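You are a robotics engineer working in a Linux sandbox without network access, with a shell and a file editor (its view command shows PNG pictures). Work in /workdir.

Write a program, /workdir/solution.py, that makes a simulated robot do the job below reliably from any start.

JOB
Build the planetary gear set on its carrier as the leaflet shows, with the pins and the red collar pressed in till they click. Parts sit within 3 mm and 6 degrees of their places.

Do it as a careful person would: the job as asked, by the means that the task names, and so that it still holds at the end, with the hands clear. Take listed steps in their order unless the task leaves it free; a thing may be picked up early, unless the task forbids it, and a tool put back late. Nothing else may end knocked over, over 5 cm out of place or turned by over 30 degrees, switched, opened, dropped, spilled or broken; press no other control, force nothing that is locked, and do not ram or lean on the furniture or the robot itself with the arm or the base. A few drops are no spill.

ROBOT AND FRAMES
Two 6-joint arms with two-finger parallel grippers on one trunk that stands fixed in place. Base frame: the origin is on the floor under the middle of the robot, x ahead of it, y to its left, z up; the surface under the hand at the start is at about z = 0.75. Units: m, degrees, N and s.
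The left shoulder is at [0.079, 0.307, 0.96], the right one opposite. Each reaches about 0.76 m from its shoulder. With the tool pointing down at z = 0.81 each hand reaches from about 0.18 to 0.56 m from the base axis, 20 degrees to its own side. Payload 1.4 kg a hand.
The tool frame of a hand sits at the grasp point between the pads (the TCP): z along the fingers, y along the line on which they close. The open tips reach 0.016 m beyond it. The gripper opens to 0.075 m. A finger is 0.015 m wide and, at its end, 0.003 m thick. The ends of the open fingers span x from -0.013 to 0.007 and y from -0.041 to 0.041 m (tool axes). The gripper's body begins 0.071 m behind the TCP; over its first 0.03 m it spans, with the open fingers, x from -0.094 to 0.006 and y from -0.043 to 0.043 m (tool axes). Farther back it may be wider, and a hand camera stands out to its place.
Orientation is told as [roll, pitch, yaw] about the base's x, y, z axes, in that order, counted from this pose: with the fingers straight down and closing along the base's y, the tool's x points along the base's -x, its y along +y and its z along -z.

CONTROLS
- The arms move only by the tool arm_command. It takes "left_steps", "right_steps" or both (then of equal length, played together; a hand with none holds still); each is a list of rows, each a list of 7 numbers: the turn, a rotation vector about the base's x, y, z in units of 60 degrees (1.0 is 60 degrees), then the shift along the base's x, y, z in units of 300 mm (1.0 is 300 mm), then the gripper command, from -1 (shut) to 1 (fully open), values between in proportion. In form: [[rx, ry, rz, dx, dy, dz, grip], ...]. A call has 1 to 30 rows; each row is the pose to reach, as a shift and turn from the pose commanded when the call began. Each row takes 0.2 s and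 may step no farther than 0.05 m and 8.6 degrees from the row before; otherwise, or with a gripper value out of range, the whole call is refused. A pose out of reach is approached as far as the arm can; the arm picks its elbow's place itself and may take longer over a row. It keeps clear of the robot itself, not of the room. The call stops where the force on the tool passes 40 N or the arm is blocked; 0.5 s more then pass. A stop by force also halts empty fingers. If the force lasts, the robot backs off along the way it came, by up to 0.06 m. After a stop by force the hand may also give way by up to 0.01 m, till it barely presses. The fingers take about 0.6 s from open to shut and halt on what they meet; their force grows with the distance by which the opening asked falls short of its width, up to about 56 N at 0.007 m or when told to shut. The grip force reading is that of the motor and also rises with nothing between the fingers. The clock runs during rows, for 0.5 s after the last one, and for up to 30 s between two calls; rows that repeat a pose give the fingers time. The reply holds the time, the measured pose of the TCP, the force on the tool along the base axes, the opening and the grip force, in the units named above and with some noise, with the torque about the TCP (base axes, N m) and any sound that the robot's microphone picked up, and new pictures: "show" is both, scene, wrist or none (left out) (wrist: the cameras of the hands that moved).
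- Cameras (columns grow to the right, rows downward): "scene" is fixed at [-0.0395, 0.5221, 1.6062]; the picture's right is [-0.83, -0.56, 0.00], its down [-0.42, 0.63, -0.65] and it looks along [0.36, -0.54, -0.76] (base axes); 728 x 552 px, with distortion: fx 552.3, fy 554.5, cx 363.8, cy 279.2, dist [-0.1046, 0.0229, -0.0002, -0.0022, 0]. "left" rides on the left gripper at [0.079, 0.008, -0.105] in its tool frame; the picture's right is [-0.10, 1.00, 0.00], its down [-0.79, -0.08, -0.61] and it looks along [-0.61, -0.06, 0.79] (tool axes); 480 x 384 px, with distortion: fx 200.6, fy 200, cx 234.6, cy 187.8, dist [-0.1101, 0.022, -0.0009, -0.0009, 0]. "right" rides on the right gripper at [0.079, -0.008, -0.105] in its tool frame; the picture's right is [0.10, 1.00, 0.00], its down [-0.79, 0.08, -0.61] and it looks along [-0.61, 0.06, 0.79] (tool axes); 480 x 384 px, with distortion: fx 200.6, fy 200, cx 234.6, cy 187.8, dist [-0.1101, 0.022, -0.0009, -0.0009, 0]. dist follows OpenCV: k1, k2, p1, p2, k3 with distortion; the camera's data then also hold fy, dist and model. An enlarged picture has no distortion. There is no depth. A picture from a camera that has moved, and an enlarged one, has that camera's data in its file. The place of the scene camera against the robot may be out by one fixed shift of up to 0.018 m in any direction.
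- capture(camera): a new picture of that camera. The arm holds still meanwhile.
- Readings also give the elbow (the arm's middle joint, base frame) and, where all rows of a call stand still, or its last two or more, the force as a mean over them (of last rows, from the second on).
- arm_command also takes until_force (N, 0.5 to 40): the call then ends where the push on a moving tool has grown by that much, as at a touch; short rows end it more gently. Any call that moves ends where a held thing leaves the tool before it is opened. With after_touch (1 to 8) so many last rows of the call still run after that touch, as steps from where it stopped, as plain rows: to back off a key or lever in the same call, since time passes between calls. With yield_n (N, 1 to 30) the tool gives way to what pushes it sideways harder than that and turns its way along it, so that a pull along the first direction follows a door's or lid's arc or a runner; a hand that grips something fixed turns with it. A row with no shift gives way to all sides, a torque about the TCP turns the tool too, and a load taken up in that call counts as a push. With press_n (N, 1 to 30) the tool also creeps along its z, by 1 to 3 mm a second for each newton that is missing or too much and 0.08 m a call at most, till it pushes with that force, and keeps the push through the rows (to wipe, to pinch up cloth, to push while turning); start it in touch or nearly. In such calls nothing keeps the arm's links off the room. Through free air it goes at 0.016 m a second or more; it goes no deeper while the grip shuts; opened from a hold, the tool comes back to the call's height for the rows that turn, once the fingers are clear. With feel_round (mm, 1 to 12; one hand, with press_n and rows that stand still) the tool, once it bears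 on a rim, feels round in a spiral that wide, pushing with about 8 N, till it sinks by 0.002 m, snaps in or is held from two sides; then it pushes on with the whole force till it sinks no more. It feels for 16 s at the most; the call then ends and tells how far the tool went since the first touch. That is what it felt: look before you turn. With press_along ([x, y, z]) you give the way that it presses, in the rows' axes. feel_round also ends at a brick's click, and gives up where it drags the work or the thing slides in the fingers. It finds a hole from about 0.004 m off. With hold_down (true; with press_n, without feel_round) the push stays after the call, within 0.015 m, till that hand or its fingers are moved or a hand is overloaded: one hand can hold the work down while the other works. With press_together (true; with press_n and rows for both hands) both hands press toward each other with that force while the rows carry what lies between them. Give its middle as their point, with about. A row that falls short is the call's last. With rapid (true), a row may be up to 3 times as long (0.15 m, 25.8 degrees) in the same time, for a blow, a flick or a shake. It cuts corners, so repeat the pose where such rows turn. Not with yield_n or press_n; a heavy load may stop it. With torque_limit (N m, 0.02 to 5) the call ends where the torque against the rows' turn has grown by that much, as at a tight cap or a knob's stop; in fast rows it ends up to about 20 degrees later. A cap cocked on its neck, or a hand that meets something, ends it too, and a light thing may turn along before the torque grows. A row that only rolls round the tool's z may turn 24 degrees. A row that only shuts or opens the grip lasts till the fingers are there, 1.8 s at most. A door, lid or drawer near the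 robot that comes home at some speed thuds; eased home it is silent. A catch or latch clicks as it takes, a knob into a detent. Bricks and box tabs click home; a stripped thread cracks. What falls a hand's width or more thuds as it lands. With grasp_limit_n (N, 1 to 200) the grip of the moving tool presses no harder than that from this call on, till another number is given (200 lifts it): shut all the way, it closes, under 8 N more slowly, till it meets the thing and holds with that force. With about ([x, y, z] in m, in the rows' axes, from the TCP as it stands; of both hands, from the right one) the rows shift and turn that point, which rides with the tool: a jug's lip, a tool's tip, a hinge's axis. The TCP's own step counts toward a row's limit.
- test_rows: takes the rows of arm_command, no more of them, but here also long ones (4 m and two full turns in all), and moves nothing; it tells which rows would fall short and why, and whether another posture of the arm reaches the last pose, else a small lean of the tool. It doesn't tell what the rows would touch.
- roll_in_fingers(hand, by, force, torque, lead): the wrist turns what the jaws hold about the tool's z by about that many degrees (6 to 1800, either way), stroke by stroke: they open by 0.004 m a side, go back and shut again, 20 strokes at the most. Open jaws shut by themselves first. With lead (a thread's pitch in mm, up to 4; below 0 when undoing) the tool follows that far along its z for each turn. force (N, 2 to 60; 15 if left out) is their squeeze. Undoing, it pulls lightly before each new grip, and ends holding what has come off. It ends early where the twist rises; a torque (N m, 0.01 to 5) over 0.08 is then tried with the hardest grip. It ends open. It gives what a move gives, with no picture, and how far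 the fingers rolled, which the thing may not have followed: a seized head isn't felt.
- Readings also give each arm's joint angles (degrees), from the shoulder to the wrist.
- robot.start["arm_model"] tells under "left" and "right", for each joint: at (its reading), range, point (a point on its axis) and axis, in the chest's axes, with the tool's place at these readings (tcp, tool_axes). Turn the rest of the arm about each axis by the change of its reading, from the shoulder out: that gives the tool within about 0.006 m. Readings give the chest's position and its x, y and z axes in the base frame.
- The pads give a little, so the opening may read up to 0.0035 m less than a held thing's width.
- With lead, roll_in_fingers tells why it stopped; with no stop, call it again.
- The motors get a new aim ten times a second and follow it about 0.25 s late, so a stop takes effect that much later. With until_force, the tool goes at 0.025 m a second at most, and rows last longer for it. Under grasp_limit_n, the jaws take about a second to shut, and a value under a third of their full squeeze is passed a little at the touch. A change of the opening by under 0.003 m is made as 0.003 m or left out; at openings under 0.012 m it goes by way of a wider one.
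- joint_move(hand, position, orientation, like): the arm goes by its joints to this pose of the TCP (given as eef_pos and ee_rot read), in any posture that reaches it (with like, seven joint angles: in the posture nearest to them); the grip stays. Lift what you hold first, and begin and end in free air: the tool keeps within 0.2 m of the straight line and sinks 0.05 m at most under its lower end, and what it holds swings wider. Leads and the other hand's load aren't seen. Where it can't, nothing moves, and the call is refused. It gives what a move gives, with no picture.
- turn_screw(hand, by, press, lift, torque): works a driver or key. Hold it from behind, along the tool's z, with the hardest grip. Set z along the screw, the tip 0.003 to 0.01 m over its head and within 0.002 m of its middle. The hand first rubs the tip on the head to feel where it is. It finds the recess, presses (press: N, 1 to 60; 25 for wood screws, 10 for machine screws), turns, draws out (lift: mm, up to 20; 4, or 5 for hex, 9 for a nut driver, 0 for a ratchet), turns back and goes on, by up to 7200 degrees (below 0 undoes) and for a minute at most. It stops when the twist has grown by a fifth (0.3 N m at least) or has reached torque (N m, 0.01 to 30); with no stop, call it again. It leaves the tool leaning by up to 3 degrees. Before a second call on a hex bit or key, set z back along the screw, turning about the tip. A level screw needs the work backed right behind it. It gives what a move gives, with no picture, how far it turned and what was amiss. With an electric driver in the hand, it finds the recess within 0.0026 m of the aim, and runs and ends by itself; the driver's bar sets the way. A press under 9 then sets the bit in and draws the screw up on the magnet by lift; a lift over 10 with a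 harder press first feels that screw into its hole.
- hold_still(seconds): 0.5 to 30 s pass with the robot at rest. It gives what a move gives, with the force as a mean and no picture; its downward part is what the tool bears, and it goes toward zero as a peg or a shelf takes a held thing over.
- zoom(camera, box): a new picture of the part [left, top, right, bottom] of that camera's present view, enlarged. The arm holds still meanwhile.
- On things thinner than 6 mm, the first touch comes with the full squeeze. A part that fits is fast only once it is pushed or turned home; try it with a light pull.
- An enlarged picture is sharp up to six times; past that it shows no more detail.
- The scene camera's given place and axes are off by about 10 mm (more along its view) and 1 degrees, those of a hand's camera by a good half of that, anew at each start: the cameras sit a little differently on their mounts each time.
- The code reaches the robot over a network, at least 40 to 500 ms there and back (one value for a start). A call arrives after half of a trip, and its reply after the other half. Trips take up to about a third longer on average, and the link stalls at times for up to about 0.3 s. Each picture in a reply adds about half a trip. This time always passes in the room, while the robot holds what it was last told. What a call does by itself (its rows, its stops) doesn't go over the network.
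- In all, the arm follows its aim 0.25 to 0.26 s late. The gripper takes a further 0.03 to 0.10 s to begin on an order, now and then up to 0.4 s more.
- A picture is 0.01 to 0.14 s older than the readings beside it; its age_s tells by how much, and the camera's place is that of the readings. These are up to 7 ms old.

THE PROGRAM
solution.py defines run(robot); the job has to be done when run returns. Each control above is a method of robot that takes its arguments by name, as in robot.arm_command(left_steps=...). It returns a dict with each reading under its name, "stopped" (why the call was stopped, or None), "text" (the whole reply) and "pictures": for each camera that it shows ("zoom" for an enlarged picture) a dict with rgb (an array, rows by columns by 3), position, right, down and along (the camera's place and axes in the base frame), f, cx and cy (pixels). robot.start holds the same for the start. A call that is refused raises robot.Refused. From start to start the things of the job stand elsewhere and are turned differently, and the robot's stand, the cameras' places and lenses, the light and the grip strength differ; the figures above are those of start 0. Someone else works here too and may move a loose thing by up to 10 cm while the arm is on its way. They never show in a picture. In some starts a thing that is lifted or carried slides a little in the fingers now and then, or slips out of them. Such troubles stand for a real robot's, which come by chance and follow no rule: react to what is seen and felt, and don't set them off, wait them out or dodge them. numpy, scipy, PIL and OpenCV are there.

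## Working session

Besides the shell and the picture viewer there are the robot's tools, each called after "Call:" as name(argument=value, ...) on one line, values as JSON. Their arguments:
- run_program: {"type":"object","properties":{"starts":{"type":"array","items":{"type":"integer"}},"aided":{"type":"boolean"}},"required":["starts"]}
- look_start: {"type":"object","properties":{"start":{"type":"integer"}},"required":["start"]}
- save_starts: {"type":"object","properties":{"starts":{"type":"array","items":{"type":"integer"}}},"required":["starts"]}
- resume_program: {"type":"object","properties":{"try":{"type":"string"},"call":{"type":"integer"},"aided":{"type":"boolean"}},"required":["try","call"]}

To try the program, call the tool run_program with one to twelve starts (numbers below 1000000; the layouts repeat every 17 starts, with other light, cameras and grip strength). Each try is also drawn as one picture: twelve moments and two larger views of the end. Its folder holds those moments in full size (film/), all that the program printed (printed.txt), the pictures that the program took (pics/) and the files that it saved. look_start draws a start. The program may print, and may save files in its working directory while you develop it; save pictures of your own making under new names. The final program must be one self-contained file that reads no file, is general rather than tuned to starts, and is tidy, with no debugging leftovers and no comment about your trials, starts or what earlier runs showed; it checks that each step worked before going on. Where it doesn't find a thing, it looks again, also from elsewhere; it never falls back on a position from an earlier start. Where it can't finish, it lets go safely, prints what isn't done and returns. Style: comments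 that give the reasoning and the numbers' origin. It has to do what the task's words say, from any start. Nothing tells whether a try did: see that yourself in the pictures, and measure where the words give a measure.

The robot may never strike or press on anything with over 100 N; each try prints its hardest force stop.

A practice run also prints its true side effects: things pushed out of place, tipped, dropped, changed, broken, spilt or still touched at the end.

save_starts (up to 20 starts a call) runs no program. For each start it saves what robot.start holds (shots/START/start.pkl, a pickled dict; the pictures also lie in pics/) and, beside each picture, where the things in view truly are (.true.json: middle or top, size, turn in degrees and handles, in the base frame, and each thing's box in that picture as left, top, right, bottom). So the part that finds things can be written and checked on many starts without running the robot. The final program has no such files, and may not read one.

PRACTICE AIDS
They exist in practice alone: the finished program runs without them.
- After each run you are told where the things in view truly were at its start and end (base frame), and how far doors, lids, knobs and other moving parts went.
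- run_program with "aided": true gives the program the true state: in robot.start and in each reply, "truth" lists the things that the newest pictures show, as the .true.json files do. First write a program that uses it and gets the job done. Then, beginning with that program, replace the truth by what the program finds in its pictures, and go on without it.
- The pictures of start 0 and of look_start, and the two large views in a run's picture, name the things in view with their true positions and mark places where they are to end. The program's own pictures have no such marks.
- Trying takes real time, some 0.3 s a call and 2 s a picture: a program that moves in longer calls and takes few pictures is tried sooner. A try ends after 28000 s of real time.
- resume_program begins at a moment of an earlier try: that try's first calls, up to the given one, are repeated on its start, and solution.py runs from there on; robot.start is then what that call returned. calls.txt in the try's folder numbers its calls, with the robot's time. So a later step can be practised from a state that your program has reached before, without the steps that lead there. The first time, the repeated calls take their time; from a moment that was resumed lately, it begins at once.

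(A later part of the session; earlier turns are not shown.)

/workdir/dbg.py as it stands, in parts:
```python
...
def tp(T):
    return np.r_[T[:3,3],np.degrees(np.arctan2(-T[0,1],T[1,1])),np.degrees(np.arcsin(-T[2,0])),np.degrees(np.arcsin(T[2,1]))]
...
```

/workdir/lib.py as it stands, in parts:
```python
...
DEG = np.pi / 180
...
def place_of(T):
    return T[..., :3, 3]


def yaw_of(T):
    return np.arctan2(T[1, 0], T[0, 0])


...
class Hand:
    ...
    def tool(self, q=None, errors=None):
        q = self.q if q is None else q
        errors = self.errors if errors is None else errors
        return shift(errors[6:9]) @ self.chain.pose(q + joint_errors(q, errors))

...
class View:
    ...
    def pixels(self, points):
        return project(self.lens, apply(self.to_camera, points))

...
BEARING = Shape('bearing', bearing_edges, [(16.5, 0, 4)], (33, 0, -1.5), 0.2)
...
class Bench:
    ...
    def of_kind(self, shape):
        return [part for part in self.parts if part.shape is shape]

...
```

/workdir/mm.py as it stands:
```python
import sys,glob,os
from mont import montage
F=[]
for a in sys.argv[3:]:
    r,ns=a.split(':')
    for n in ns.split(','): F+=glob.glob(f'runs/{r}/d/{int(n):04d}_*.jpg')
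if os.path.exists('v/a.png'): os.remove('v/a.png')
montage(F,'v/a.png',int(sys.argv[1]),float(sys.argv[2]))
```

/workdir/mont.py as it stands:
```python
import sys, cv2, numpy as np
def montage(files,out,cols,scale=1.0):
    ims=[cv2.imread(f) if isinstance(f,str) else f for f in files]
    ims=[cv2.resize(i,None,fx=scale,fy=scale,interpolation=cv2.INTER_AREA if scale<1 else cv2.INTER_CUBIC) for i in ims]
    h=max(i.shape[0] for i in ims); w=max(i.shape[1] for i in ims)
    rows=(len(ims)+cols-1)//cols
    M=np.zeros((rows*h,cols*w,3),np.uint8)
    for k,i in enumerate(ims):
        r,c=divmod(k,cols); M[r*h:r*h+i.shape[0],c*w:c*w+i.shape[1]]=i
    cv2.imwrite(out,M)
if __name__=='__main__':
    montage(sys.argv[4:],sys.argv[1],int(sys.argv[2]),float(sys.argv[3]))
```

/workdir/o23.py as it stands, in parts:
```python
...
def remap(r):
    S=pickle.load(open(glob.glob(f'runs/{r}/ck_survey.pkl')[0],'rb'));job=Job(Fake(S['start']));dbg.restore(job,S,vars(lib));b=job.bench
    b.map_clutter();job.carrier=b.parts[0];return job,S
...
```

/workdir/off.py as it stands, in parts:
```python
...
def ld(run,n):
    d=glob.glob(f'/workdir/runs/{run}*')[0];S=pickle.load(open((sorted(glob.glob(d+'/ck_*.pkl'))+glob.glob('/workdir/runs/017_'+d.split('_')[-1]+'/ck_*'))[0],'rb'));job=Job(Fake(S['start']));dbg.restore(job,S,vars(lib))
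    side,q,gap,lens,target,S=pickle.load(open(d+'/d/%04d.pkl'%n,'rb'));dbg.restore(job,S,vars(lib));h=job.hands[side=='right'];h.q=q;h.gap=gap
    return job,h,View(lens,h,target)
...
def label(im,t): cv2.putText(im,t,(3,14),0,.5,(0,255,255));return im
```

```bash
cd /workdir && ./lg 030_start1/ 520 560 'options|travel' 2>/dev/null | head -5; for r in "030_start10 520 558" "030_start12 622 660"; do set -- $r; echo == $1; ./lg $1 $2 $3 'options|travel|sink (36|27|20|15|9|6) ' | head -22; done
```

```text
== 030_start10
 521 spot bearing [10.0 9.2] [2.9 -2.8 -0.5 -0.1 -8.6 0.0] [311.3 -86.5 764.2] needle thrust bearing [305.0 -88.0 764.0] yaw -90.0 tilt 0
 523 TEXT left hand would fall short: row 6, 7 (row 6: joint 4 at its end (1 is at the shoulder); short by 0.029 m and 301.0 degrees; another posture of the arm reaches t
 523 PICK left bearing [315.8 -87.6 777.6 -157.7 17.5 3.0] 0.00
 526 spot bearing [10.0] [-2.1 -0.8 1.3 -0.5 7.7 -2.4] [313.9 -89.2 763.7] needle thrust bearing [305.0 -88.0 764.0] yaw -90.0 tilt 0
 527    sink 36.00 [-1.6 -1.7 3.6 -0.1 -0.2 -0.2] [-1.1 0.7 0.1] 48.80
 531    sink 12 [0.5 0.2 0.9 -0.1 -0.1 -0.2] [-0.6 0.2 0.7] 48.80
 532 spot bearing [9.6] [-0.4 0.7 0.1 0.1 0.7 -0.2] [312.0 -90.0 764.9] needle thrust bearing [305.0 -88.0 764.0] yaw -90.0 tilt 0
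 535    sink 4 [-0.1 0.5 0.1 0.3 -0.3 0.1] [0.1 -0.7 -0.2] 48.80
 536    sink 2 [0.1 0.2 0.3 0.3 -0.3 0.1] [-0.1 1.1 -0.4] 48.80
 537    sink 0 [-0.2 0.6 -1.7 0.5 -0.1 0.1] [-0.8 1.2 -0.1] 48.80
 538 gripped 40.30 [0.8 -2.3 -1.3 -0.4 -0.3 -0.2]
 539 TROUBLE the fingers missed the bearing
 542 spot bearing [9.9 9.1] [1.6 -1.0 -0.3 -0.9 0.7 -0.0] [311.7 -89.4 765.0] needle thrust bearing [305.0 -88.0 764.0] yaw -90.0 tilt 0
 544 PICK left bearing [317.5 -88.6 778.2 -160.0 26.5 1.0] 0.00
 546 spot bearing [10.0] [-2.0 1.5 0.7 0.7 -0.4 -0.1] [313.3 -90.4 764.8] needle thrust bearing [305.0 -88.0 764.0] yaw -90.0 tilt 0
 547    sink 36.00 [0.8 -0.5 -0.8 -0.0 0.6 0.1] [0.8 -1.2 0.2] 49.20
 551    sink 12 [0.2 -0.2 1.2 -0.3 0.2 0.1] [-0.3 0.0 0.2] 49.20
 552 spot bearing [9.8] [0.3 -0.3 -0.2 0.1 -0.2 0.0] [311.3 -88.9 765.5] needle thrust bearing [305.0 -88.0 764.0] yaw -90.0 tilt 0
 555    sink 4 [0.1 -0.5 -0.7 -0.3 0.4 0.0] [0.5 0.2 0.3] 49.20
 556    sink 2 [-0.2 -0.1 0.2 -0.3 0.4 -0.0] [0.9 0.2 -0.2] 49.20
 557    sink 0 [-0.6 0.4 0.6 -0.3 0.4 -0.0] [-0.8 -0.2 0.9] 49.20
 558 gripped 31.80 [2.3 -4.6 0.1 -1.4 -0.5 -0.2]
== 030_start12
 623 spot bearing [9.9 9.1] [2.1 -0.3 1.4 -3.4 3.5 -0.1] [359.6 -36.8 763.6] needle thrust bearing [355.0 -38.0 764.0] yaw -90.0 tilt 0
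 625 PICK left bearing [365.9 -33.3 778.0 -142.5 30.4 1.7] 0.00
 627 spot bearing [10.0] [0.3 0.2 -0.3 3.7 -2.3 -0.5] [361.8 -37.0 765.0] needle thrust bearing [355.0 -38.0 764.0] yaw -90.0 tilt 0
 628    sink 36.00 [1.6 -0.2 1.7 -0.5 0.2 0.2] [-0.4 1.2 -0.1] 48.80
 632    sink 12 [-0.9 -0.1 -0.0 0.1 0.0 0.2] [0.2 0.4 0.0] 48.80
 633 spot bearing [10.0] [-0.6 -1.0 0.5 0.2 -0.2 0.0] [362.0 -36.9 764.7] needle thrust bearing [355.0 -38.0 764.0] yaw -90.0 tilt 0
 636    sink 4 [-0.5 0.5 -0.5 0.2 0.5 0.3] [-0.6 0.8 -0.5] 48.80
 637    sink 2 [-0.4 0.3 0.5 0.2 0.5 0.2] [-1.4 1.2 0.7] 48.80
 638    sink 0 [0.7 -0.7 -0.0 0.1 0.4 0.3] [-1.3 1.1 -0.5] 48.80
 639 gripped 40.00 [-1.0 1.4 -0.4 0.5 0.6 0.6]
 640 TROUBLE the fingers missed the bearing
 647 spot bearing [10.0 9.2] [1.2 1.5 -2.2 -0.8 -7.6 1.5] [361.4 -37.9 765.3] needle thrust bearing [355.0 -38.0 764.0] yaw -90.0 tilt 0
 649 TEXT right hand would fall short: row 6, 7 (row 6: joint 6 at its end (1 is at the shoulder); short by 0.012 m and 123.0 degrees; another posture of the arm reaches 
 649 PICK right bearing [364.0 -38.5 776.9 143.5 18.6 -2.9] 0.00
 652 spot bearing [9.7] [-2.1 1.9 1.5 1.2 7.0 -0.9] [362.3 -36.4 763.0] needle thrust bearing [355.0 -38.0 764.0] yaw -90.0 tilt 0
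 653    sink 36.00 [-1.2 0.5 0.9 -0.4 -0.3 0.2] [-0.4 0.1 -0.2] 48.80
 657    sink 12 [-0.5 -0.8 0.3 -0.3 -0.4 0.2] [0.4 -0.4 -0.5] 48.80
 658 spot bearing [9.7] [-0.1 -0.9 -0.2 0.3 0.8 -0.1] [360.4 -34.5 764.6] needle thrust bearing [355.0 -38.0 764.0] yaw -90.0 tilt 0
```

```bash
cd /workdir && ./lg 030_start19 715 860 'options|travel|sink (3[0-9]|2[0-9]|4[0-9])' | cut -c1-140 | head -110
```

```text
 716 held 1 0.78 [-0.1 0.2 -0.4 -0.2 0.1 -0.0] 32.00 planet pinion [463.0 -45.0 841.0] yaw -152.0 tilt 1
 716 INSERT pinion [-0.0 35.0 0.0]
 717 held 1 0.76 [-0.1 -0.0 -0.0 -0.3 0.2 -0.0] 32.00 planet pinion [463.0 -45.0 841.0] yaw -152.0 tilt 1
 717 carrier 0.92 136 [-0.4 -1.3 -0.1 -0.1 0.3 0.3]
 721 held 1 0.70 [-0.0 -0.0 -0.1 0.2 -0.1 0.0] 32.00 planet pinion [462.0 -48.0 832.0] yaw -153.0 tilt 1
 721 carrier 0.93 135 [-0.7 -1.3 -0.2 -0.0 0.3 0.3]
 725 held 1 0.67 [-0.0 -0.1 -0.0 -0.1 0.1 0.0] 32.00 planet pinion [461.0 -48.0 825.0] yaw -153.0 tilt 1
 725 carrier 0.89 133 [-0.3 -1.2 -0.3 -0.1 0.2 0.3]
 729 reached 28.39 entry 28 lowest -2.00
 730 held 1 0.68 [0.0 -0.0 -0.0 0.1 0.0 -0.0] 32.00 planet pinion [461.0 -48.0 820.0] yaw -153.0 tilt 1
 730 carrier 0.88 133 [-0.2 -1.1 -0.5 -0.1 0.3 0.3]
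 730 miss [1.4 -2.3 28.6] [-0.2 -0.2 0.0] planet pinion [461.0 -48.0 820.0] yaw -153.0 tilt 1
 731 FEEL [[-0.0002, -0.0007, 0.0]]
 732 held 1 0.70 [-0.0 -0.0 -0.0 0.1 0.1 -0.0] 32.00 planet pinion [462.0 -50.0 821.0] yaw -153.0 tilt 4
 732 carrier 0.86 136 [-0.7 -1.1 -1.7 0.1 0.3 0.3]
 732 miss [2.4 -4.5 29.0] [-2.8 -2.7 -0.2] planet pinion [462.0 -50.0 821.0] yaw -153.0 tilt 4
 733 CARRY 0.70 [468.1 -35.7 806.2 -92.8 25.3 0.3]
 736 held 1 0.80 [0.2 0.1 0.1 -0.0 -0.4 -0.0] 32.00 planet pinion [462.0 -47.0 842.0] yaw -153.0 tilt 1
 736 INSERT pinion [-0.0 35.0 0.0]
 737 held 1 0.75 [-0.1 -0.0 -0.1 -0.3 0.3 -0.0] 32.00 planet pinion [462.0 -47.0 842.0] yaw -153.0 tilt 1
 737 carrier 0.92 140 [-0.1 -1.0 -0.3 -0.0 0.3 0.4]
 741 held 1 0.68 [0.1 -0.1 -0.1 0.3 -0.3 -0.0] 32.00 planet pinion [461.0 -46.0 826.0] yaw -153.0 tilt 1
 741 carrier 0.90 134 [0.1 -1.0 -0.2 -0.1 0.3 0.4]
 745 held 1 0.68 [-0.1 -0.0 -0.0 0.1 0.2 0.0] 32.00 planet pinion [463.0 -48.0 826.0] yaw -153.0 tilt 1
 745 carrier 0.92 137 [0.0 -0.8 0.1 -0.1 0.3 0.4]
 750 reached 27.72 entry 28 lowest -2.00
 751 held 1 0.65 [-0.0 -0.1 -0.0 -0.1 0.1 0.0] 32.00 planet pinion [463.0 -48.0 820.0] yaw -153.0 tilt 1
 751 carrier 0.88 137 [-0.0 -0.7 -0.8 -0.0 0.3 0.4]
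 751 miss [2.7 -1.8 28.5] [-0.2 -0.3 0.5] planet pinion [463.0 -48.0 820.0] yaw -153.0 tilt 1
 752 FEEL [[-0.0002, -0.001, 0.0002]]
 753 held 1 0.70 [-0.1 -0.0 -0.0 0.2 0.1 0.0] 32.00 planet pinion [463.0 -49.0 821.0] yaw -154.0 tilt 4
 753 carrier 0.85 139 [-0.5 -0.5 -1.2 0.0 0.4 0.3]
 753 miss [3.4 -3.8 29.0] [-2.3 -2.7 -0.5] planet pinion [463.0 -49.0 821.0] yaw -154.0 tilt 4
 754 CARRY 0.70 [468.1 -35.5 806.3 -92.8 25.5 0.3]
 757 held 1 0.80 [0.2 0.1 0.2 0.1 -0.5 -0.0] 32.00 planet pinion [462.0 -46.0 841.0] yaw -153.0 tilt 1
 757 INSERT pinion [-0.0 35.0 0.0]
 758 held 1 0.72 [-0.1 -0.0 -0.0 -0.4 0.4 -0.0] 32.00 planet pinion [462.0 -46.0 841.0] yaw -153.0 tilt 1
 758 carrier 0.93 146 [0.1 -0.6 -0.4 -0.0 0.3 0.4]
 762 held 1 0.68 [-0.0 -0.0 -0.1 0.2 -0.0 -0.0] 32.00 planet pinion [462.0 -49.0 832.0] yaw -153.0 tilt 1
 762 carrier 0.93 134 [-0.4 -1.4 -0.1 -0.0 0.3 0.3]
 766 held 1 0.68 [0.0 -0.0 -0.0 0.1 -0.0 0.0] 32.00 planet pinion [463.0 -50.0 826.0] yaw -153.0 tilt 1
 766 carrier 0.92 132 [-0.3 -1.6 -0.1 -0.0 0.3 0.3]
 771 reached 28.08 entry 28 lowest -2.00
 772 held 1 0.66 [-0.0 -0.1 -0.0 -0.1 0.1 0.0] 32.00 planet pinion [462.0 -50.0 820.0] yaw -153.0 tilt 1
 772 carrier 0.88 133 [-0.2 -1.2 -0.8 -0.0 0.3 0.3]
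 772 miss [2.1 -4.1 28.4] [0.1 -0.4 0.3] planet pinion [462.0 -50.0 820.0] yaw -153.0 tilt 1
 773 FEEL [[-0.0004, -0.0011, 0.0002]]
 774 held 1 0.70 [-0.0 -0.0 -0.0 0.1 -0.1 0.1] 32.00 planet pinion [462.0 -52.0 821.0] yaw -154.0 tilt 4
 774 carrier 0.86 140 [-0.3 -0.5 -1.4 0.1 0.4 0.4]
 774 miss [2.8 -6.3 29.0] [-2.1 -3.3 -0.7] planet pinion [462.0 -52.0 821.0] yaw -154.0 tilt 4
 775 CARRY 0.70 [468.2 -35.4 806.3 -92.8 25.5 0.2]
 778 held 1 0.79 [0.2 0.1 0.2 0.2 -0.3 -0.0] 32.00 planet pinion [463.0 -46.0 841.0] yaw -153.0 tilt 1
 778 INSERT pinion [-0.0 35.0 0.0]
 779 held 1 0.74 [-0.1 -0.0 -0.0 -0.5 0.2 -0.0] 32.00 planet pinion [463.0 -46.0 841.0] yaw -153.0 tilt 1
 779 carrier 0.92 142 [0.3 -0.6 -0.3 -0.0 0.3 0.4]
 783 held 1 0.69 [-0.0 0.0 -0.1 0.4 -0.0 -0.0] 32.00 planet pinion [462.0 -44.0 828.0] yaw -153.0 tilt 1
 783 carrier 0.91 143 [0.2 -0.5 -0.1 -0.1 0.3 0.4]
 787 held 1 0.68 [-0.0 0.0 0.0 0.0 0.1 0.0] 32.00 planet pinion [462.0 -46.0 824.0] yaw -153.0 tilt 1
 787 carrier 0.87 138 [0.3 -0.6 -0.0 -0.1 0.3 0.4]
 792 reached 27.67 entry 28 lowest -2.00
 793 held 1 0.68 [0.0 -0.0 -0.0 0.1 -0.2 0.0] 32.00 planet pinion [463.0 -47.0 820.0] yaw -153.0 tilt 1
 793 carrier 0.88 135 [0.1 -0.9 -0.8 -0.0 0.3 0.4]
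 793 miss [3.0 -0.9 28.4] [-0.7 -0.5 0.4] planet pinion [463.0 -47.0 820.0] yaw -153.0 tilt 1
 794 FEEL [[-0.0003, -0.0006, 0.0003]]
 795 held 1 0.68 [0.0 -0.0 0.0 -0.1 0.0 -0.0] 32.00 planet pinion [463.0 -47.0 821.0] yaw -153.0 tilt 3
 795 carrier 0.87 136 [-0.5 -0.9 -1.2 0.0 0.3 0.3]
 795 miss [3.6 -1.9 28.9] [-1.6 -2.4 -0.0] planet pinion [463.0 -47.0 821.0] yaw -153.0 tilt 3
 796 CARRY 0.71 [468.1 -35.4 806.2 -92.8 25.7 0.0]
 799 held 1 0.78 [0.1 0.1 0.2 0.1 -0.2 -0.0] 32.00 planet pinion [461.0 -46.0 840.0] yaw -153.0 tilt 1
 799 INSERT pinion [-0.0 35.0 0.0]
 800 held 1 0.73 [-0.2 -0.0 -0.1 -0.3 0.3 0.0] 32.00 planet pinion [461.0 -46.0 840.0] yaw -153.0 tilt 1
 800 carrier 0.91 138 [-0.2 -1.0 -0.3 -0.0 0.3 0.3]
 804 held 1 0.68 [0.1 -0.0 -0.1 0.2 -0.2 -0.0] 32.00 planet pinion [462.0 -47.0 833.0] yaw -153.0 tilt 1
 804 carrier 0.93 135 [-0.2 -1.3 -0.3 -0.0 0.2 0.3]
 808 held 1 0.68 [-0.1 -0.0 -0.0 0.0 0.1 0.0] 32.00 planet pinion [461.0 -48.0 824.0] yaw -153.0 tilt 1
 808 carrier 0.90 132 [-0.3 -1.4 -0.3 -0.1 0.3 0.3]
 812 reached 28.21 entry 28 lowest -2.00
 813 held 1 0.69 [-0.1 -0.0 -0.0 0.1 0.1 -0.0] 32.00 planet pinion [462.0 -49.0 820.0] yaw -153.0 tilt 1
 813 carrier 0.87 138 [-0.1 -0.7 -0.8 -0.0 0.3 0.3]
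 813 miss [2.2 -3.0 28.5] [-0.3 -0.7 -0.2] planet pinion [462.0 -49.0 820.0] yaw -153.0 tilt 1
 814 FEEL [[-0.0003, -0.001, 0.0001]]
 815 held 1 0.70 [0.0 -0.0 0.0 0.0 -0.0 0.0] 32.00 planet pinion [462.0 -50.0 821.0] yaw -154.0 tilt 4
 815 carrier 0.85 139 [-0.6 -0.5 -1.7 0.0 0.4 0.3]
 815 miss [2.8 -5.0 29.0] [-2.5 -3.1 -0.9] planet pinion [462.0 -50.0 821.0] yaw -154.0 tilt 4
 816 TROUBLE the pinion does not go in
 817 CARRY 1.86 [412.5 44.5 774.2 -30.0 25.8 0.1]
 820 held 1 0.80 [-0.0 0.3 0.2 0.6 -0.1 -0.9] 32.00 planet pinion [411.0 39.0 788.0] yaw -91.0 tilt 1
 822    sink 19 [-1.3 0.1 -0.5 0.2 0.1 -0.3] [0.4 -0.5 0.5] 32.00
 823    sink 13 [-0.7 1.1 -1.0 0.3 0.3 -0.1] [-1.7 0.6 -1.0] 32.00
 824    sink 8 [0.3 0.5 0.6 0.2 0.2 0.0] [0.2 -0.4 -0.9] 32.00
 825    sink 4 [0.5 0.2 0.5 0.3 0.3 -0.1] [-0.9 0.7 -1.1] 32.00
 826    sink 2 [1.3 -0.5 1.3 0.1 0.1 -0.0] [0.6 -0.4 0.5] 32.00
 827    sink 0 [0.8 0.3 0.3 0.2 0.1 0.1] [0.5 -0.4 0.1] 32.00
 828    sink -2 [1.6 -0.6 2.1 0.0 -0.0 0.1] [0.0 0.3 0.5] 32.00
 829    sink -4 [2.7 -1.3 4.0 -0.2 -0.3 0.1] [0.5 0.2 3.4] 32.00
 829 touched -0.01
 838 spot pinion [8.6 8.3] [5.5 1.0 0.7 -0.1 -0.1 -0.5] [420.0 40.0 760.0] planet pinion [417.0 38.0 760.0] yaw -90.0 tilt 0
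 840 PICK right pinion [419.0 37.4 774.8 29.4 20.1 -0.2] 0.00
 843 spot pinion [9.7] [-0.8 -0.0 -0.7 0.4 0.4 -0.1] [425.5 41.0 760.7] planet pinion [417.0 38.0 760.0] yaw -90.0 tilt 0
 847    sink 15 [0.6 0.1 0.5 0.2 -0.1 -0.1] [-0.4 0.0 0.5] 47.60
 848    sink 12 [0.2 -0.3 0.5 0.2 -0.1 -0.2] [-0.4 -0.1 -0.2] 47.60
 849 spot pinion [9.4] [-0.2 0.6 -0.4 -0.0 0.1 -0.3] [424.7 40.9 760.1] planet pinion [417.0 38.0 760.0] yaw -90.0 tilt 0
 850    sink 9 [0.7 -0.7 0.5 0.3 -0.3 0.0] [0.2 0.5 1.0] 47.60
 851    sink 6 [0.7 -0.7 -1.0 0.3 -0.3 -0.1] [0.0 0.6 -1.1] 47.60
 852    sink 4 [0.2 -1.1 -0.5 0.2 -0.2 -0.0] [0.6 -0.4 0.0] 47.60
 853    sink 2 [0.2 -0.7 0.2 0.3 -0.2 -0.2] [-2.6 -1.8 0.9] 47.60
 854    sink 0 [-0.1 -1.1 -1.0 0.1 0.0 -0.2] [-0.3 -0.4 0.5] 47.60
 855 gripped 32.20 [-0.2 -0.8 -1.4 0.1 0.1 -0.2]
 856 lifted 32.20 [-0.3 -0.9 -1.1] [0.3 -0.0 24.1]
 856 CARRY 0.68 [467.1 -122.1 804.7 86.9 20.0 0.2]
```

```bash
cd /workdir && ./lg 030_start19 714 775 'options|held|carrier' | cut -c1-200 | head -70; grep -n "feel" runs/030_start19/calls.txt | head -3 | cut -c1-400
```

```text
 714 lifted 32.00 [-0.3 -0.4 -1.5] [2.4 0.0 24.9]
 714 CARRY 0.71 [468.0 -35.6 805.6 -92.8 25.4 -0.1]
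 715    travel left [1.4 2.3 0.6 -0.1 -0.1 0.8] [1.0 0.1 -0.9]
 716 INSERT pinion [-0.0 35.0 0.0]
 718    sink 46 [1.4 2.4 1.7 -0.4 -0.0 0.4] [-1.0 0.8 -0.1] 32.00
 719    sink 43 [0.8 0.6 2.3 -0.5 -0.1 0.1] [-0.2 0.3 -0.1] 32.00
 720    sink 40 [0.9 0.1 1.0 -0.5 -0.2 0.2] [-0.2 -0.7 -0.6] 32.00
 722    sink 37 [-0.3 -0.5 -0.5 -0.3 -0.2 0.0] [0.7 0.2 -0.6] 32.00
 723    sink 35 [-0.6 -0.5 -0.1 -0.3 -0.1 -0.1] [0.5 0.1 0.2] 32.00
 724    sink 33 [-0.6 -0.2 0.0 -0.3 -0.2 -0.0] [1.1 0.5 -0.5] 32.00
 726    sink 31 [-1.2 -0.2 0.6 -0.2 -0.0 0.0] [0.6 -0.8 -0.9] 32.00
 727    sink 29.00 [-0.9 -0.5 0.9 -0.3 -0.1 0.0] [0.3 0.0 -1.0] 32.00
 728    sink 26.18 [-0.9 -0.6 2.4 -0.3 -0.1 -0.0] [0.5 -0.5 0.7] 32.00
 729    sink 23.36 [-0.7 -0.9 5.0 -0.4 -0.1 -0.1] [2.2 -1.7 3.4] 32.00
 729 reached 28.39 entry 28 lowest -2.00
 730 miss [1.4 -2.3 28.6] [-0.2 -0.2 0.0] planet pinion [461.0 -48.0 820.0] yaw -153.0 tilt 1
 731 FEEL [[-0.0002, -0.0007, 0.0]]
 732 miss [2.4 -4.5 29.0] [-2.8 -2.7 -0.2] planet pinion [462.0 -50.0 821.0] yaw -153.0 tilt 4
 733 CARRY 0.70 [468.1 -35.7 806.2 -92.8 25.3 0.3]
 734    travel left [-12.2 7.6 -13.0 -0.4 -0.2 -0.1] [-4.1 3.0 -1.5]
 736 INSERT pinion [-0.0 35.0 0.0]
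 738    sink 46 [0.8 0.2 1.4 -0.2 0.0 -0.3] [-1.2 1.5 -1.4] 32.00
 739    sink 43 [1.5 -0.3 2.3 -0.3 -0.2 -0.3] [-0.1 0.1 -0.4] 32.00
 740    sink 40 [-1.0 1.8 -5.0 0.1 0.4 -0.3] [1.2 -0.6 -0.3] 32.00
 742    sink 37 [-0.7 0.6 -0.6 0.3 0.1 -0.0] [-2.7 1.0 -2.2] 32.00
 743    sink 35 [0.9 -0.3 1.9 0.2 -0.2 0.1] [-1.6 1.1 -0.4] 32.00
 744    sink 33 [0.8 -0.3 1.5 0.1 -0.3 0.0] [0.2 -0.3 -0.8] 32.00
 746    sink 31 [0.7 -0.5 -0.1 0.1 0.0 0.0] [0.8 -0.8 -0.6] 32.00
 747    sink 29.00 [0.1 -0.1 -0.6 0.1 0.0 0.1] [1.7 -0.9 1.0] 32.00
 748    sink 26.18 [0.1 -0.1 2.1 0.1 0.0 0.0] [1.4 -0.7 1.1] 32.00
 749    sink 23.36 [0.2 -0.1 4.7 0.1 0.0 0.1] [1.8 -0.6 2.1] 32.00
 750    sink 20.55 [0.4 -0.5 7.2 -0.2 -0.3 0.3] [0.7 -0.5 4.2] 32.00
 750 reached 27.72 entry 28 lowest -2.00
 751 miss [2.7 -1.8 28.5] [-0.2 -0.3 0.5] planet pinion [463.0 -48.0 820.0] yaw -153.0 tilt 1
 752 FEEL [[-0.0002, -0.001, 0.0002]]
 753 miss [3.4 -3.8 29.0] [-2.3 -2.7 -0.5] planet pinion [463.0 -49.0 821.0] yaw -154.0 tilt 4
 754 CARRY 0.70 [468.1 -35.5 806.3 -92.8 25.5 0.3]
 755    travel left [-9.1 6.0 -11.0 -0.1 0.2 0.0] [-2.4 0.7 -1.5]
 757 INSERT pinion [-0.0 35.0 0.0]
 759    sink 46 [1.8 2.0 0.6 0.1 -0.2 0.2] [-2.0 1.9 -0.8] 32.00
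 760    sink 43 [1.4 1.5 2.4 0.0 -0.2 0.2] [-0.7 0.4 -0.5] 32.00
 761    sink 40 [0.5 -0.1 1.0 0.0 -0.2 0.2] [0.6 0.1 0.2] 32.00
 763    sink 37 [-1.2 0.8 -3.8 0.4 -0.0 0.3] [0.6 0.3 -0.1] 32.00
 764    sink 35 [-1.3 0.6 -1.8 0.4 0.0 0.3] [-0.6 0.5 -0.7] 32.00
 765    sink 33 [1.1 -1.1 1.3 0.2 -0.3 0.2] [-1.3 1.0 -0.4] 32.00
 767    sink 31 [0.1 -0.9 0.3 0.4 -0.2 0.3] [0.6 0.6 0.2] 32.00
 768    sink 29.00 [-0.7 -0.5 -0.3 0.4 -0.2 0.2] [1.8 -0.4 0.4] 32.00
 769    sink 26.18 [-0.6 -0.6 2.4 0.4 -0.2 0.2] [0.0 0.2 -0.5] 32.00
 770    sink 23.36 [-0.5 -0.7 5.0 0.4 -0.2 0.1] [1.0 -0.2 2.0] 32.00
 771    sink 20.55 [-0.3 -1.2 7.5 0.1 -0.4 0.1] [0.4 0.0 4.0] 32.00
 771 reached 28.08 entry 28 lowest -2.00
 772 miss [2.1 -4.1 28.4] [0.1 -0.4 0.3] planet pinion [462.0 -50.0 820.0] yaw -153.0 tilt 1
 773 FEEL [[-0.0004, -0.0011, 0.0002]]
 774 miss [2.8 -6.3 29.0] [-2.1 -3.3 -0.7] planet pinion [462.0 -52.0 821.0] yaw -154.0 tilt 4
 775 CARRY 0.70 [468.2 -35.4 806.3 -92.8 25.5 0.2]
```

```bash
cd /workdir && rm -f v/a.png; ls runs/030_start10/d | awk -F. '$1>515 && $1<560' | tr '\n' ' '; python3 mm.py 3 0.75 030_start10:521,526,532 030_start12:623,633,647 2>&1 | tail -3
```

```text
0516.pkl 0521.pkl 0526.pkl 0532.pkl 0542.pkl 0546.pkl 0552.pkl 
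```

View /workdir/v/a.png

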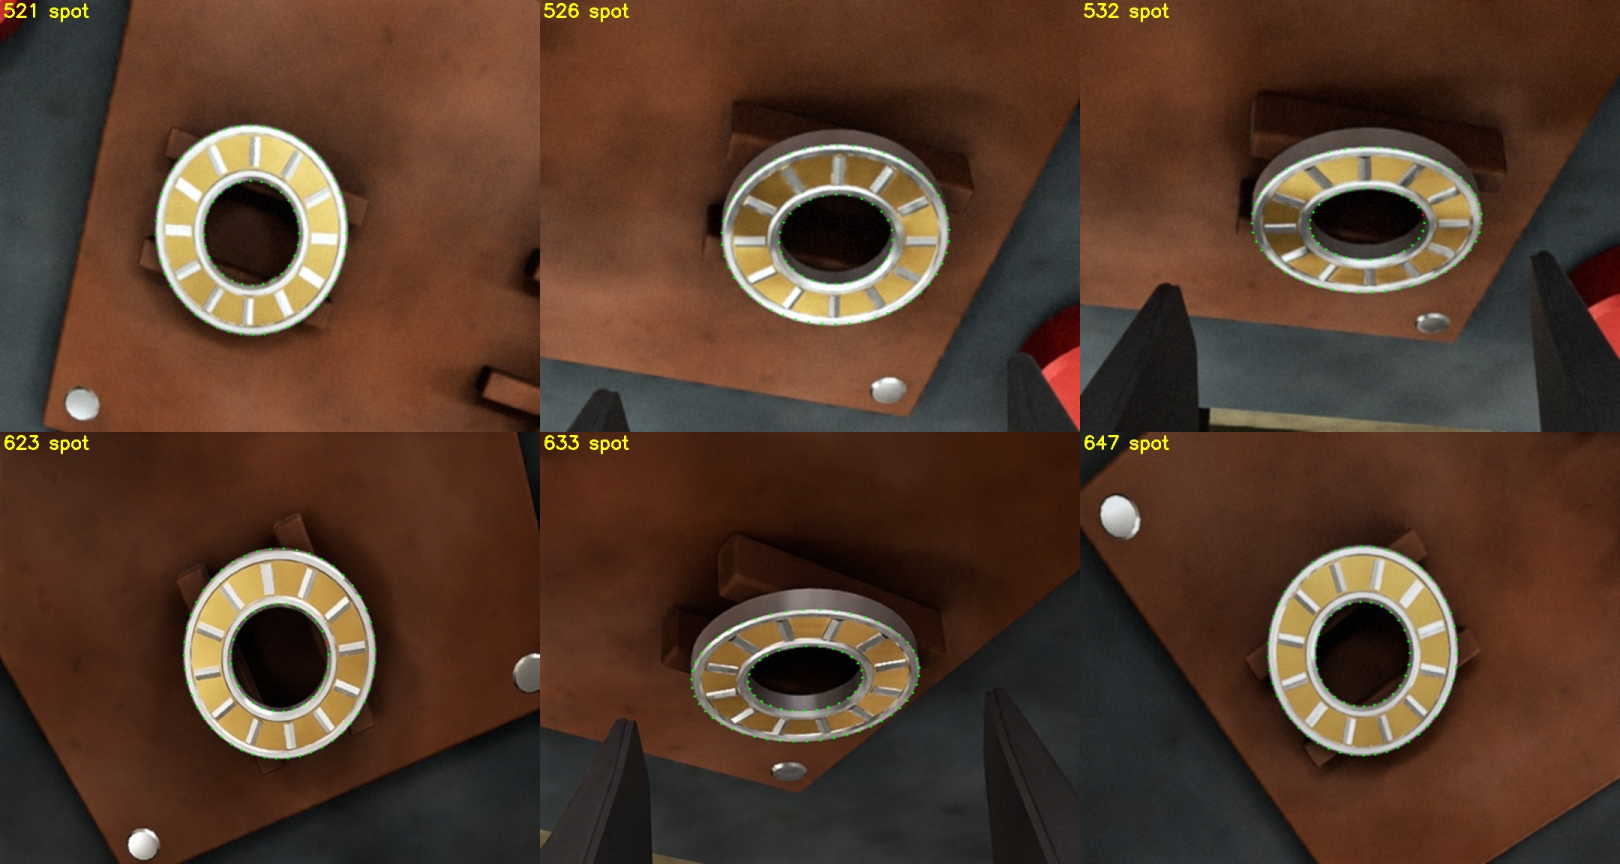

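```bash
cd /workdir && for f in runs/02[5-9]*/log.txt runs/030*/log.txt; do awk -v f=$f '/PICK .* bearing/{p=$0;on=1} on&&/gripped/{g=$3} on&&/(lifted|TROUBLE)/{split(f,a,"/"); print a[2], p, "gap", g, $2, $3,$4,$5,$6; on=0}' $f; done | sed 's/PICK//; s/bearing//' | awk '{print $1,$3,$4,$5,$7,$8,$(NF-5),$(NF-4),$(NF-3),$(NF-2),$(NF-1),$NF}' | cut -c1-110
```

```text
025_start5 left [408.6 4.6 -7.4 30.1 31.10 lifted 31.10 [-0.7 -0.1 -0.6]
026_start2 left [312.0 -128.1 -97.6 42.5 31.20 lifted 31.20 [-0.8 0.2 -0.5]
026_start5 left [405.1 4.0 7.9 33.2 31.10 lifted 31.10 [0.1 -0.9 -0.4]
026_start6 right [338.0 -46.0 36.8 27.1 31.30 lifted 31.30 [0.1 0.0 -0.7]
029_start23 left [337.0 -41.7 -52.5 24.3 31.20 lifted 31.20 [-0.1 0.7 -0.3]
029_start25 right [346.9 -91.8 37.8 33.5 42.10 TROUBLE the fingers missed the
029_start25 left [351.6 -84.5 -66.4 25.8 32.00 lifted 32.00 [0.7 -0.1 -0.6]
029_start31 left [243.2 -78.0 -129.8 40.8 gap TROUBLE the fingers could not
029_start31 left [244.6 -83.3 -156.7 28.2 0.00 TROUBLE the fingers missed the
029_start31 left [221.4 -99.1 -97.5 26.1 0.00 TROUBLE the fingers could not
029_start31 right [221.9 -105.7 97.2 26.6 0.00 TROUBLE the fingers could not
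029_start31 right [228.4 -109.5 127.1 50.2 0.00 TROUBLE the fingers could not
029_start31 left [227.8 -101.3 -158.1 32.2 31.10 lifted 31.10 [0.0 -0.7 -0.3]
029_start33 left [314.9 -143.0 -82.3 38.5 35.50 lifted 35.00 [0.4 -6.5 -14.7]
029_start33 left [321.1 -162.0 -69.0 33.8 0.00 TROUBLE the fingers missed the
029_start33 left [316.0 -179.6 -23.8 39.5 31.20 lifted 31.20 [0.0 -0.7 -0.8]
030_start0 left [256.4 -145.0 -173.2 17.1 gap TROUBLE the bearing is no
030_start0 left [257.6 -148.0 -52.7 6.7 30.60 lifted 30.40 [-0.6 1.2 -1.3]
030_start1 left [308.9 -86.4 -157.5 16.6 39.80 TROUBLE the fingers missed the
030_start1 left [309.9 -91.2 -160.1 27.5 31.70 lifted 31.70 [0.2 0.1 -0.7]
030_start10 left [315.8 -87.6 -157.7 17.5 40.30 TROUBLE the fingers missed the
030_start10 left [317.5 -88.6 -160.0 26.5 31.80 lifted 31.80 [0.1 0.4 -0.8]
030_start12 left [365.9 -33.3 -142.5 30.4 40.00 TROUBLE the fingers missed the
030_start12 right [364.0 -38.5 143.5 18.6 31.10 lifted 31.10 [0.0 -0.1 -0.6]
030_start13 left [314.6 -47.5 -157.5 28.2 31.60 lifted 31.60 [-0.5 0.1 -0.7]
030_start19 right [308.8 -134.6 7.3 20.5 31.20 lifted 31.20 [-0.7 -0.4 -0.5]
030_start4 right [346.0 7.9 142.5 29.2 31.30 lifted 31.30 [0.5 0.1 -0.1]
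```

```bash
cd /workdir && rm -f v/a.png; cat > o27.py <<'E'
from off import *
ims=[]
for f in sorted(glob.glob('runs/029*/log.txt')+glob.glob('runs/030*/log.txt')):
    L=[l for l in open(f) if 'spot bearing' in l]
    if not L: continue
    n=int(L[0][:4]);r=f.split('/')[1]
    try: job,h,v=ld(r+'/',n) if 0 else ld(r,n)
    except Exception as e: print(r,e);continue
    p=job.bench.of_kind(BEARING)[0].middle
    g=np.stack(np.meshgrid(np.arange(40,-40,-.3),np.arange(40,-40,-.3),indexing='ij'),-1)
    P=np.dstack([g,0*g[...,0]])+p-3*Z
    ims.append(label(cv2.remap(v.lens['rgb'][...,::-1].copy(),v.pixels(P).astype(np.float32),None,cv2.INTER_CUBIC),r+' '+L[0].split('yaw')[-1].strip()[:6]))
while len(ims)%5: ims.append(ims[0]*0)
cv2.imwrite('v/a.png',np.vstack([np.hstack(ims[i:i+5]) for i in range(0,len(ims),5)]))
E
sed -i "s#d=glob.glob(f'/workdir/runs/{run}\*')\[0\]#d=sorted(glob.glob(f'/workdir/runs/{run}*'))[0]#" off.py; python3 o27.py
```

```text
(no output)
```

View /workdir/v/a.png

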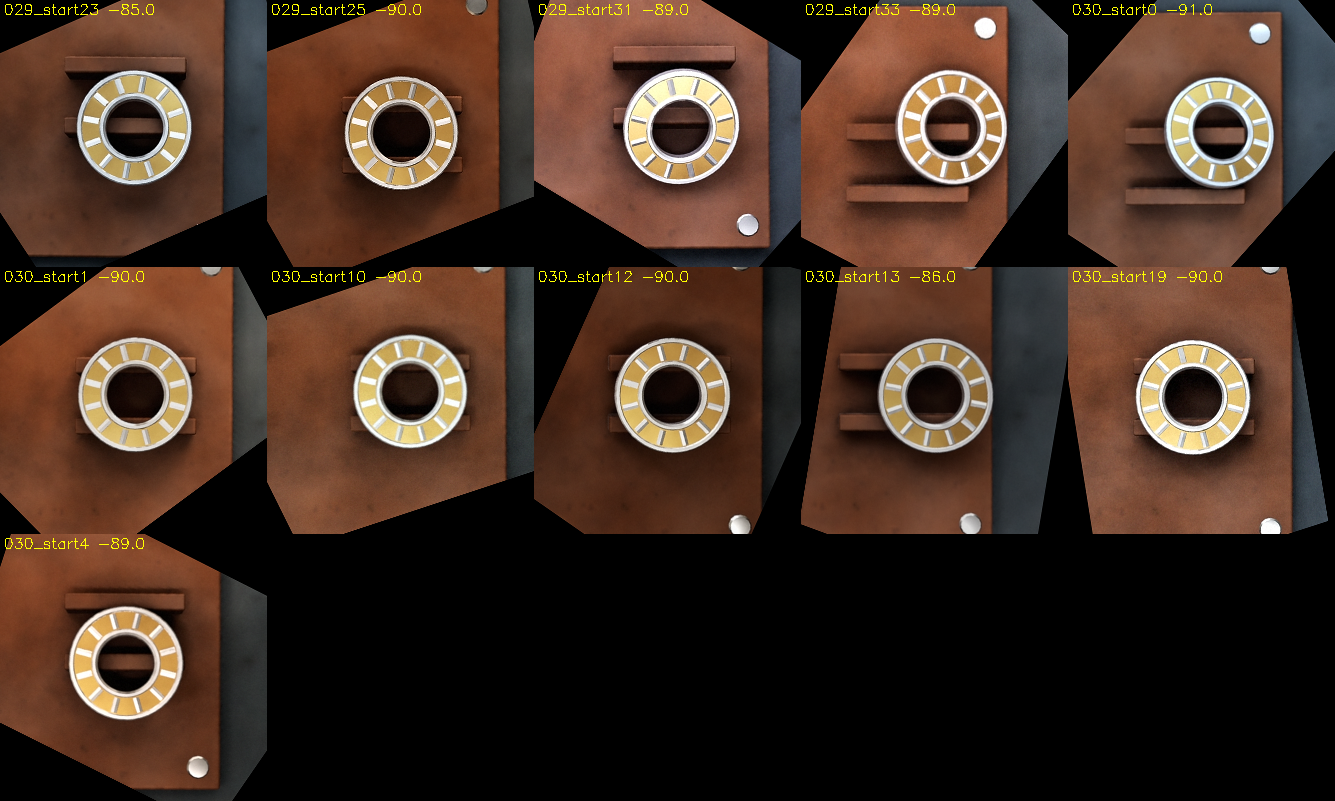

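```bash
cd /workdir && sed -n 1,45p dbg.py; ./lg 030_start19 0 700 | grep -E "miss .*pinion pin|SEATED.*pinion pin" | cut -c1-170 | tail -8; python3 - <<'E'
from off import *
for n in (721,725,730,745,751):
    job,h,v=ld('030_start19',n)
    c=job.bench.parts[0]
    print(n,dbg.tp(v.tool),h.in_hand[:3,3],place_of(v.tool@h.in_hand),place_of(c.pose),yaw_of(c.pose)/DEG)
E
```

```text
import pickle,numpy as np,cv2,time,glob,os,re,traceback
G={};P=None;LAST=None
def fmt(a):
    if isinstance(a,np.ndarray): return '['+' '.join('%.1f'%x for x in a.ravel())+']'
    if isinstance(a,(float,np.floating)): return '%.2f'%a
    return str(a)
def log(*a):
    with open('log.txt','a') as f: f.write('%4d '%(P.n if P else 0)+' '.join(map(fmt,a))+'\n')
def d6(A,B):
    c=G['change'](A,B);c[3:]*=57.3;return c
def tp(T):
    return np.r_[T[:3,3],np.degrees(np.arctan2(-T[0,1],T[1,1])),np.degrees(np.arcsin(-T[2,0])),np.degrees(np.arcsin(T[2,1]))]
class Proxy:
    def __init__(s,robot): s.r=robot;s.n=0;s.start=robot.start;s.Refused=robot.Refused;s.last=robot.start;s.truth=None;s.ln=None
    def __getattr__(s,name):
        f=getattr(s.r,name)
        def call(**k):
            s.n+=1;r=f(**k)
            if 'time_s' in r: s.last=r;s.ln=s.n
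            if r.get('truth'): s.truth=r['truth']
            if r.get('stopped'): log('STOPPED',re.sub(r'stopped in row|; the commanded.*','',r['stopped']))
            for l in r.get('text','').split('\n'):
                if re.search('sound|click|thud|heard|left the|short|slip',l,re.I): log('TEXT',l[:200])
            return r
        return call
def truth(near,r=30):
    if not P.truth: return ''
    t=min(P.truth,key=lambda t:np.linalg.norm(np.array(t['centre'])*1000-near))
    return '%s %s yaw %s tilt %s'%(t['name'],fmt(np.array(t['centre'])*1000),t.get('yaw'),t.get('tilt'))
def show(tag,view,*fits):
    s=1.5;im=cv2.resize(view.lens['rgb'][...,::-1],None,fx=s,fy=s,interpolation=cv2.INTER_CUBIC)
    for f in fits:
        if f is None or not len(f.edges): continue
        for a,u in zip(f.agree,(view.pixels(G['apply'](f.pose,f.edges[:,:3]))+.5)*s-.5):
            if abs(u).max()<1e4: cv2.circle(im,(int(u[0]*16),int(u[1]*16)),17,(0,255,0) if a>.3 else (0,0,255),-1,cv2.LINE_AA,4)
    if not os.path.exists('maps.pkl') and JOB[0].carrier: pickle.dump(state(JOB[0]),open('maps.pkl','wb'))
    cv2.putText(im,'%d %s'%(P.n,tag),(4,22),0,.8,(0,255,255),2);os.makedirs('d',exist_ok=True)
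    cv2.imwrite('d/%04d_%s.jpg'%(P.n,tag.replace(' ','_')),im,[cv2.IMWRITE_JPEG_QUALITY,90])
    pickle.dump((view.hand.side,view.q,view.gap,view.lens,view.target,{**state(JOB[0],False),'truth':P.truth}),open('d/%04d.pkl'%P.n,'wb'))
JOB=[None]
HK=('errors','q','aim','lead','opening','gap','in_hand')
def state(job,maps=True):
    b=job.bench;parts=[{**vars(p),'shape':p.shape.name} for p in b.parts]
    return dict(parts=parts,maps={k:getattr(b,k) for k in('clutter','bare','paper','seen')} if maps else {},
        hands=[{**{k:np.copy(v) if isinstance(v,np.ndarray) else v for k,v in vars(h).items() if k not in('robot','chain','bench','lens','held')},'held':b.parts.index(h.held) if h.held in b.parts else None} for h in job.hands])
 261 miss [1.6 1.3 9.2] [0.8 -0.8 0.3] pinion pin [498.0 -79.0 800.0] yaw 158.0 tilt 1
 282 miss [-0.9 -0.3 0.8] [-0.2 0.3 -0.4] pinion pin [496.0 -80.0 792.0] yaw 157.0 tilt 1
 361 miss [2.0 -2.2 8.1] [-0.6 -0.2 0.1] pinion pin [462.0 -47.0 800.0] yaw -174.0 tilt 0
 382 miss [2.6 -2.1 11.1] [0.3 -1.2 0.5] pinion pin [463.0 -47.0 800.0] yaw -174.0 tilt 1
 402 miss [2.3 -3.4 8.3] [-0.3 -0.4 0.2] pinion pin [462.0 -49.0 800.0] yaw -174.0 tilt 0
 424 miss [-0.1 0.3 0.4] [-0.3 0.3 0.2] pinion pin [460.0 -45.0 792.0] yaw -174.0 tilt 1
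 542 miss [-0.0 0.3 0.0] [-0.1 0.8 -0.6] pinion pin [461.0 -115.0 792.0] yaw -31.0 tilt 2
 688 miss [-1.4 -0.0 1.4] [0.2 -0.0 -0.5] pinion pin [426.0 -80.0 792.0] yaw 73.0 tilt 1
721 [469.75 -39.3  846.91 -92.44  25.42   0.11] [ 2.78 -0.15 25.37] [469.29 -47.67 822.8 ] [467.54 -79.11 782.  ] -0.10140328554223446
725 [468.71 -38.51 838.93 -92.46  25.36   0.03] [ 2.74 -0.18 25.42] [468.18 -46.92 814.78] [467.54 -79.11 782.  ] -0.10140328554223446
730 [469.15 -38.96 834.16 -92.46  25.48   0.1 ] [ 2.72 -0.17 25.45] [468.66 -47.44 810.02] [467.54 -79.11 782.  ] -0.10140328554223446
745 [471.12 -38.19 840.59 -92.27  25.26  -0.04] [ 2.72 -0.17 25.52] [470.6  -46.6  816.35] [467.54 -79.11 782.  ] -0.10140328554223446
751 [470.41 -37.98 833.89 -91.97  25.6    0.26] [ 2.67 -0.18 25.55] [470.04 -46.61 809.69] [467.54 -79.11 782.  ] -0.10140328554223446
```

```bash
cd /workdir && sed -n 1,75p src/m3_vision.py; sed -n '722,731p' runs/030_start19/calls.txt | cut -c1-300
```

```text
# -------------------------------------------------------------------- vision
#
# A thing is known by its edges. Each row of an edge table holds a point, the edge's direction
# there, the way from its inner to its outer side, and the mix of red, green and blue in which the
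# inner side is the brighter one (all zero where that depends on the background).

LIGHT = np.array([1, 1, 1]) / 3
WARM = np.array([0.7, 0.3, -1.0])           # brass and yellow against steel
RED = np.array([1.0, -0.8, -0.2])
EITHER = np.zeros(3)


def project(lens, seen):
    """Pixels of points given in the camera's axes."""
    depth = np.maximum(seen[..., 2], 1.0)
    x, y = seen[..., 0] / depth, seen[..., 1] / depth
    if lens.get('dist') is not None:
        k1, k2, p1, p2, k3 = lens['dist']
        r = np.minimum(x * x + y * y, 4)    # the polynomial means nothing outside the picture
        gain = 1 + r * (k1 + r * (k2 + r * k3))
        x, y = (x * gain + 2 * p1 * x * y + p2 * (r + 2 * x * x),
                y * gain + p1 * (r + 2 * y * y) + 2 * p2 * x * y)
    return np.stack([lens['f'] * x + lens['cx'], lens.get('fy', lens['f']) * y + lens['cy']], -1)


class View:
    """A picture of a hand's camera. Its pose follows that hand's present calibration."""

    def __init__(self, picture, hand, target):
        self.lens, self.hand, self.target = picture, hand, target
        self.q, self.gap = hand.q.copy(), hand.gap
        self.rgb = cv2.GaussianBlur(picture['rgb'].astype(np.float32), (0, 0), 0.7)
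        self.refresh()

    def refresh(self):
        self.tool = self.hand.tool(self.q)
        self.pose = self.hand.camera(self.q)
        self.eye, self.to_camera = place_of(self.pose), inv(self.pose)

    def pixels(self, points):
        return project(self.lens, apply(self.to_camera, points))

    def inside(self, pixels, border=3):
        size = np.array(self.rgb.shape[1::-1])
        return ((pixels >= border) & (pixels < size - border)).all(-1)

    def behind_fingers(self, points, margin=1.0):
        """Which points a finger hides. Each is a wedge, bounded by five planes in tool axes."""
        points, eye = apply(inv(self.tool), points), place_of(self.hand.mount())
        hidden = False
        for side in (-1, 1):
            normals = np.array([X, Z, [-1, 0, 1.1], -side * Y, [0, side, 0.28]])
            offsets = np.array([6.5, 16, 24, -self.gap / 2, self.gap / 2 + 7.5]) + margin
            slack, rate = offsets - points @ normals.T, (eye - points) @ normals.T
            hit = slack / np.where(abs(rate) < 1e-9, 1e-9, rate)
            enter = np.where(rate < 0, hit, 0).max(-1).clip(0)
            hidden = hidden | (enter < np.where(rate >= 0, hit, 1).min(-1).clip(max=1))
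        return hidden

    def sample(self, pixels):
        grid = pixels.astype(np.float32).reshape(len(pixels), -1, 2)
        colours = cv2.remap(self.rgb, grid, None, cv2.INTER_LINEAR, borderMode=cv2.BORDER_REPLICATE)
        return colours.reshape(pixels.shape[:-1] + (3,))


def edge_rows(points, along, outward, colour):
    return np.hstack([np.broadcast_to(part, points.shape)
                      for part in (points, along, outward, colour)])


def arc(radius, z, count, colour, centre=(0, 0), span=(0, 2 * np.pi)):
    angle = span[0] + (np.arange(count) + 0.5) / count * (span[1] - span[0])
    return edge_rows(radius * heading(angle) + [centre[0], centre[1], z],
722 1399.0 s arm_command
723 1400.6 s arm_command
724 1402.2 s arm_command
725 1402.6 s zoom
726 1404.5 s arm_command
727 1406.1 s arm_command
728 1407.7 s arm_command
729 1409.4 s arm_command
730 1409.7 s zoom
731 1427.4 s arm_command
```

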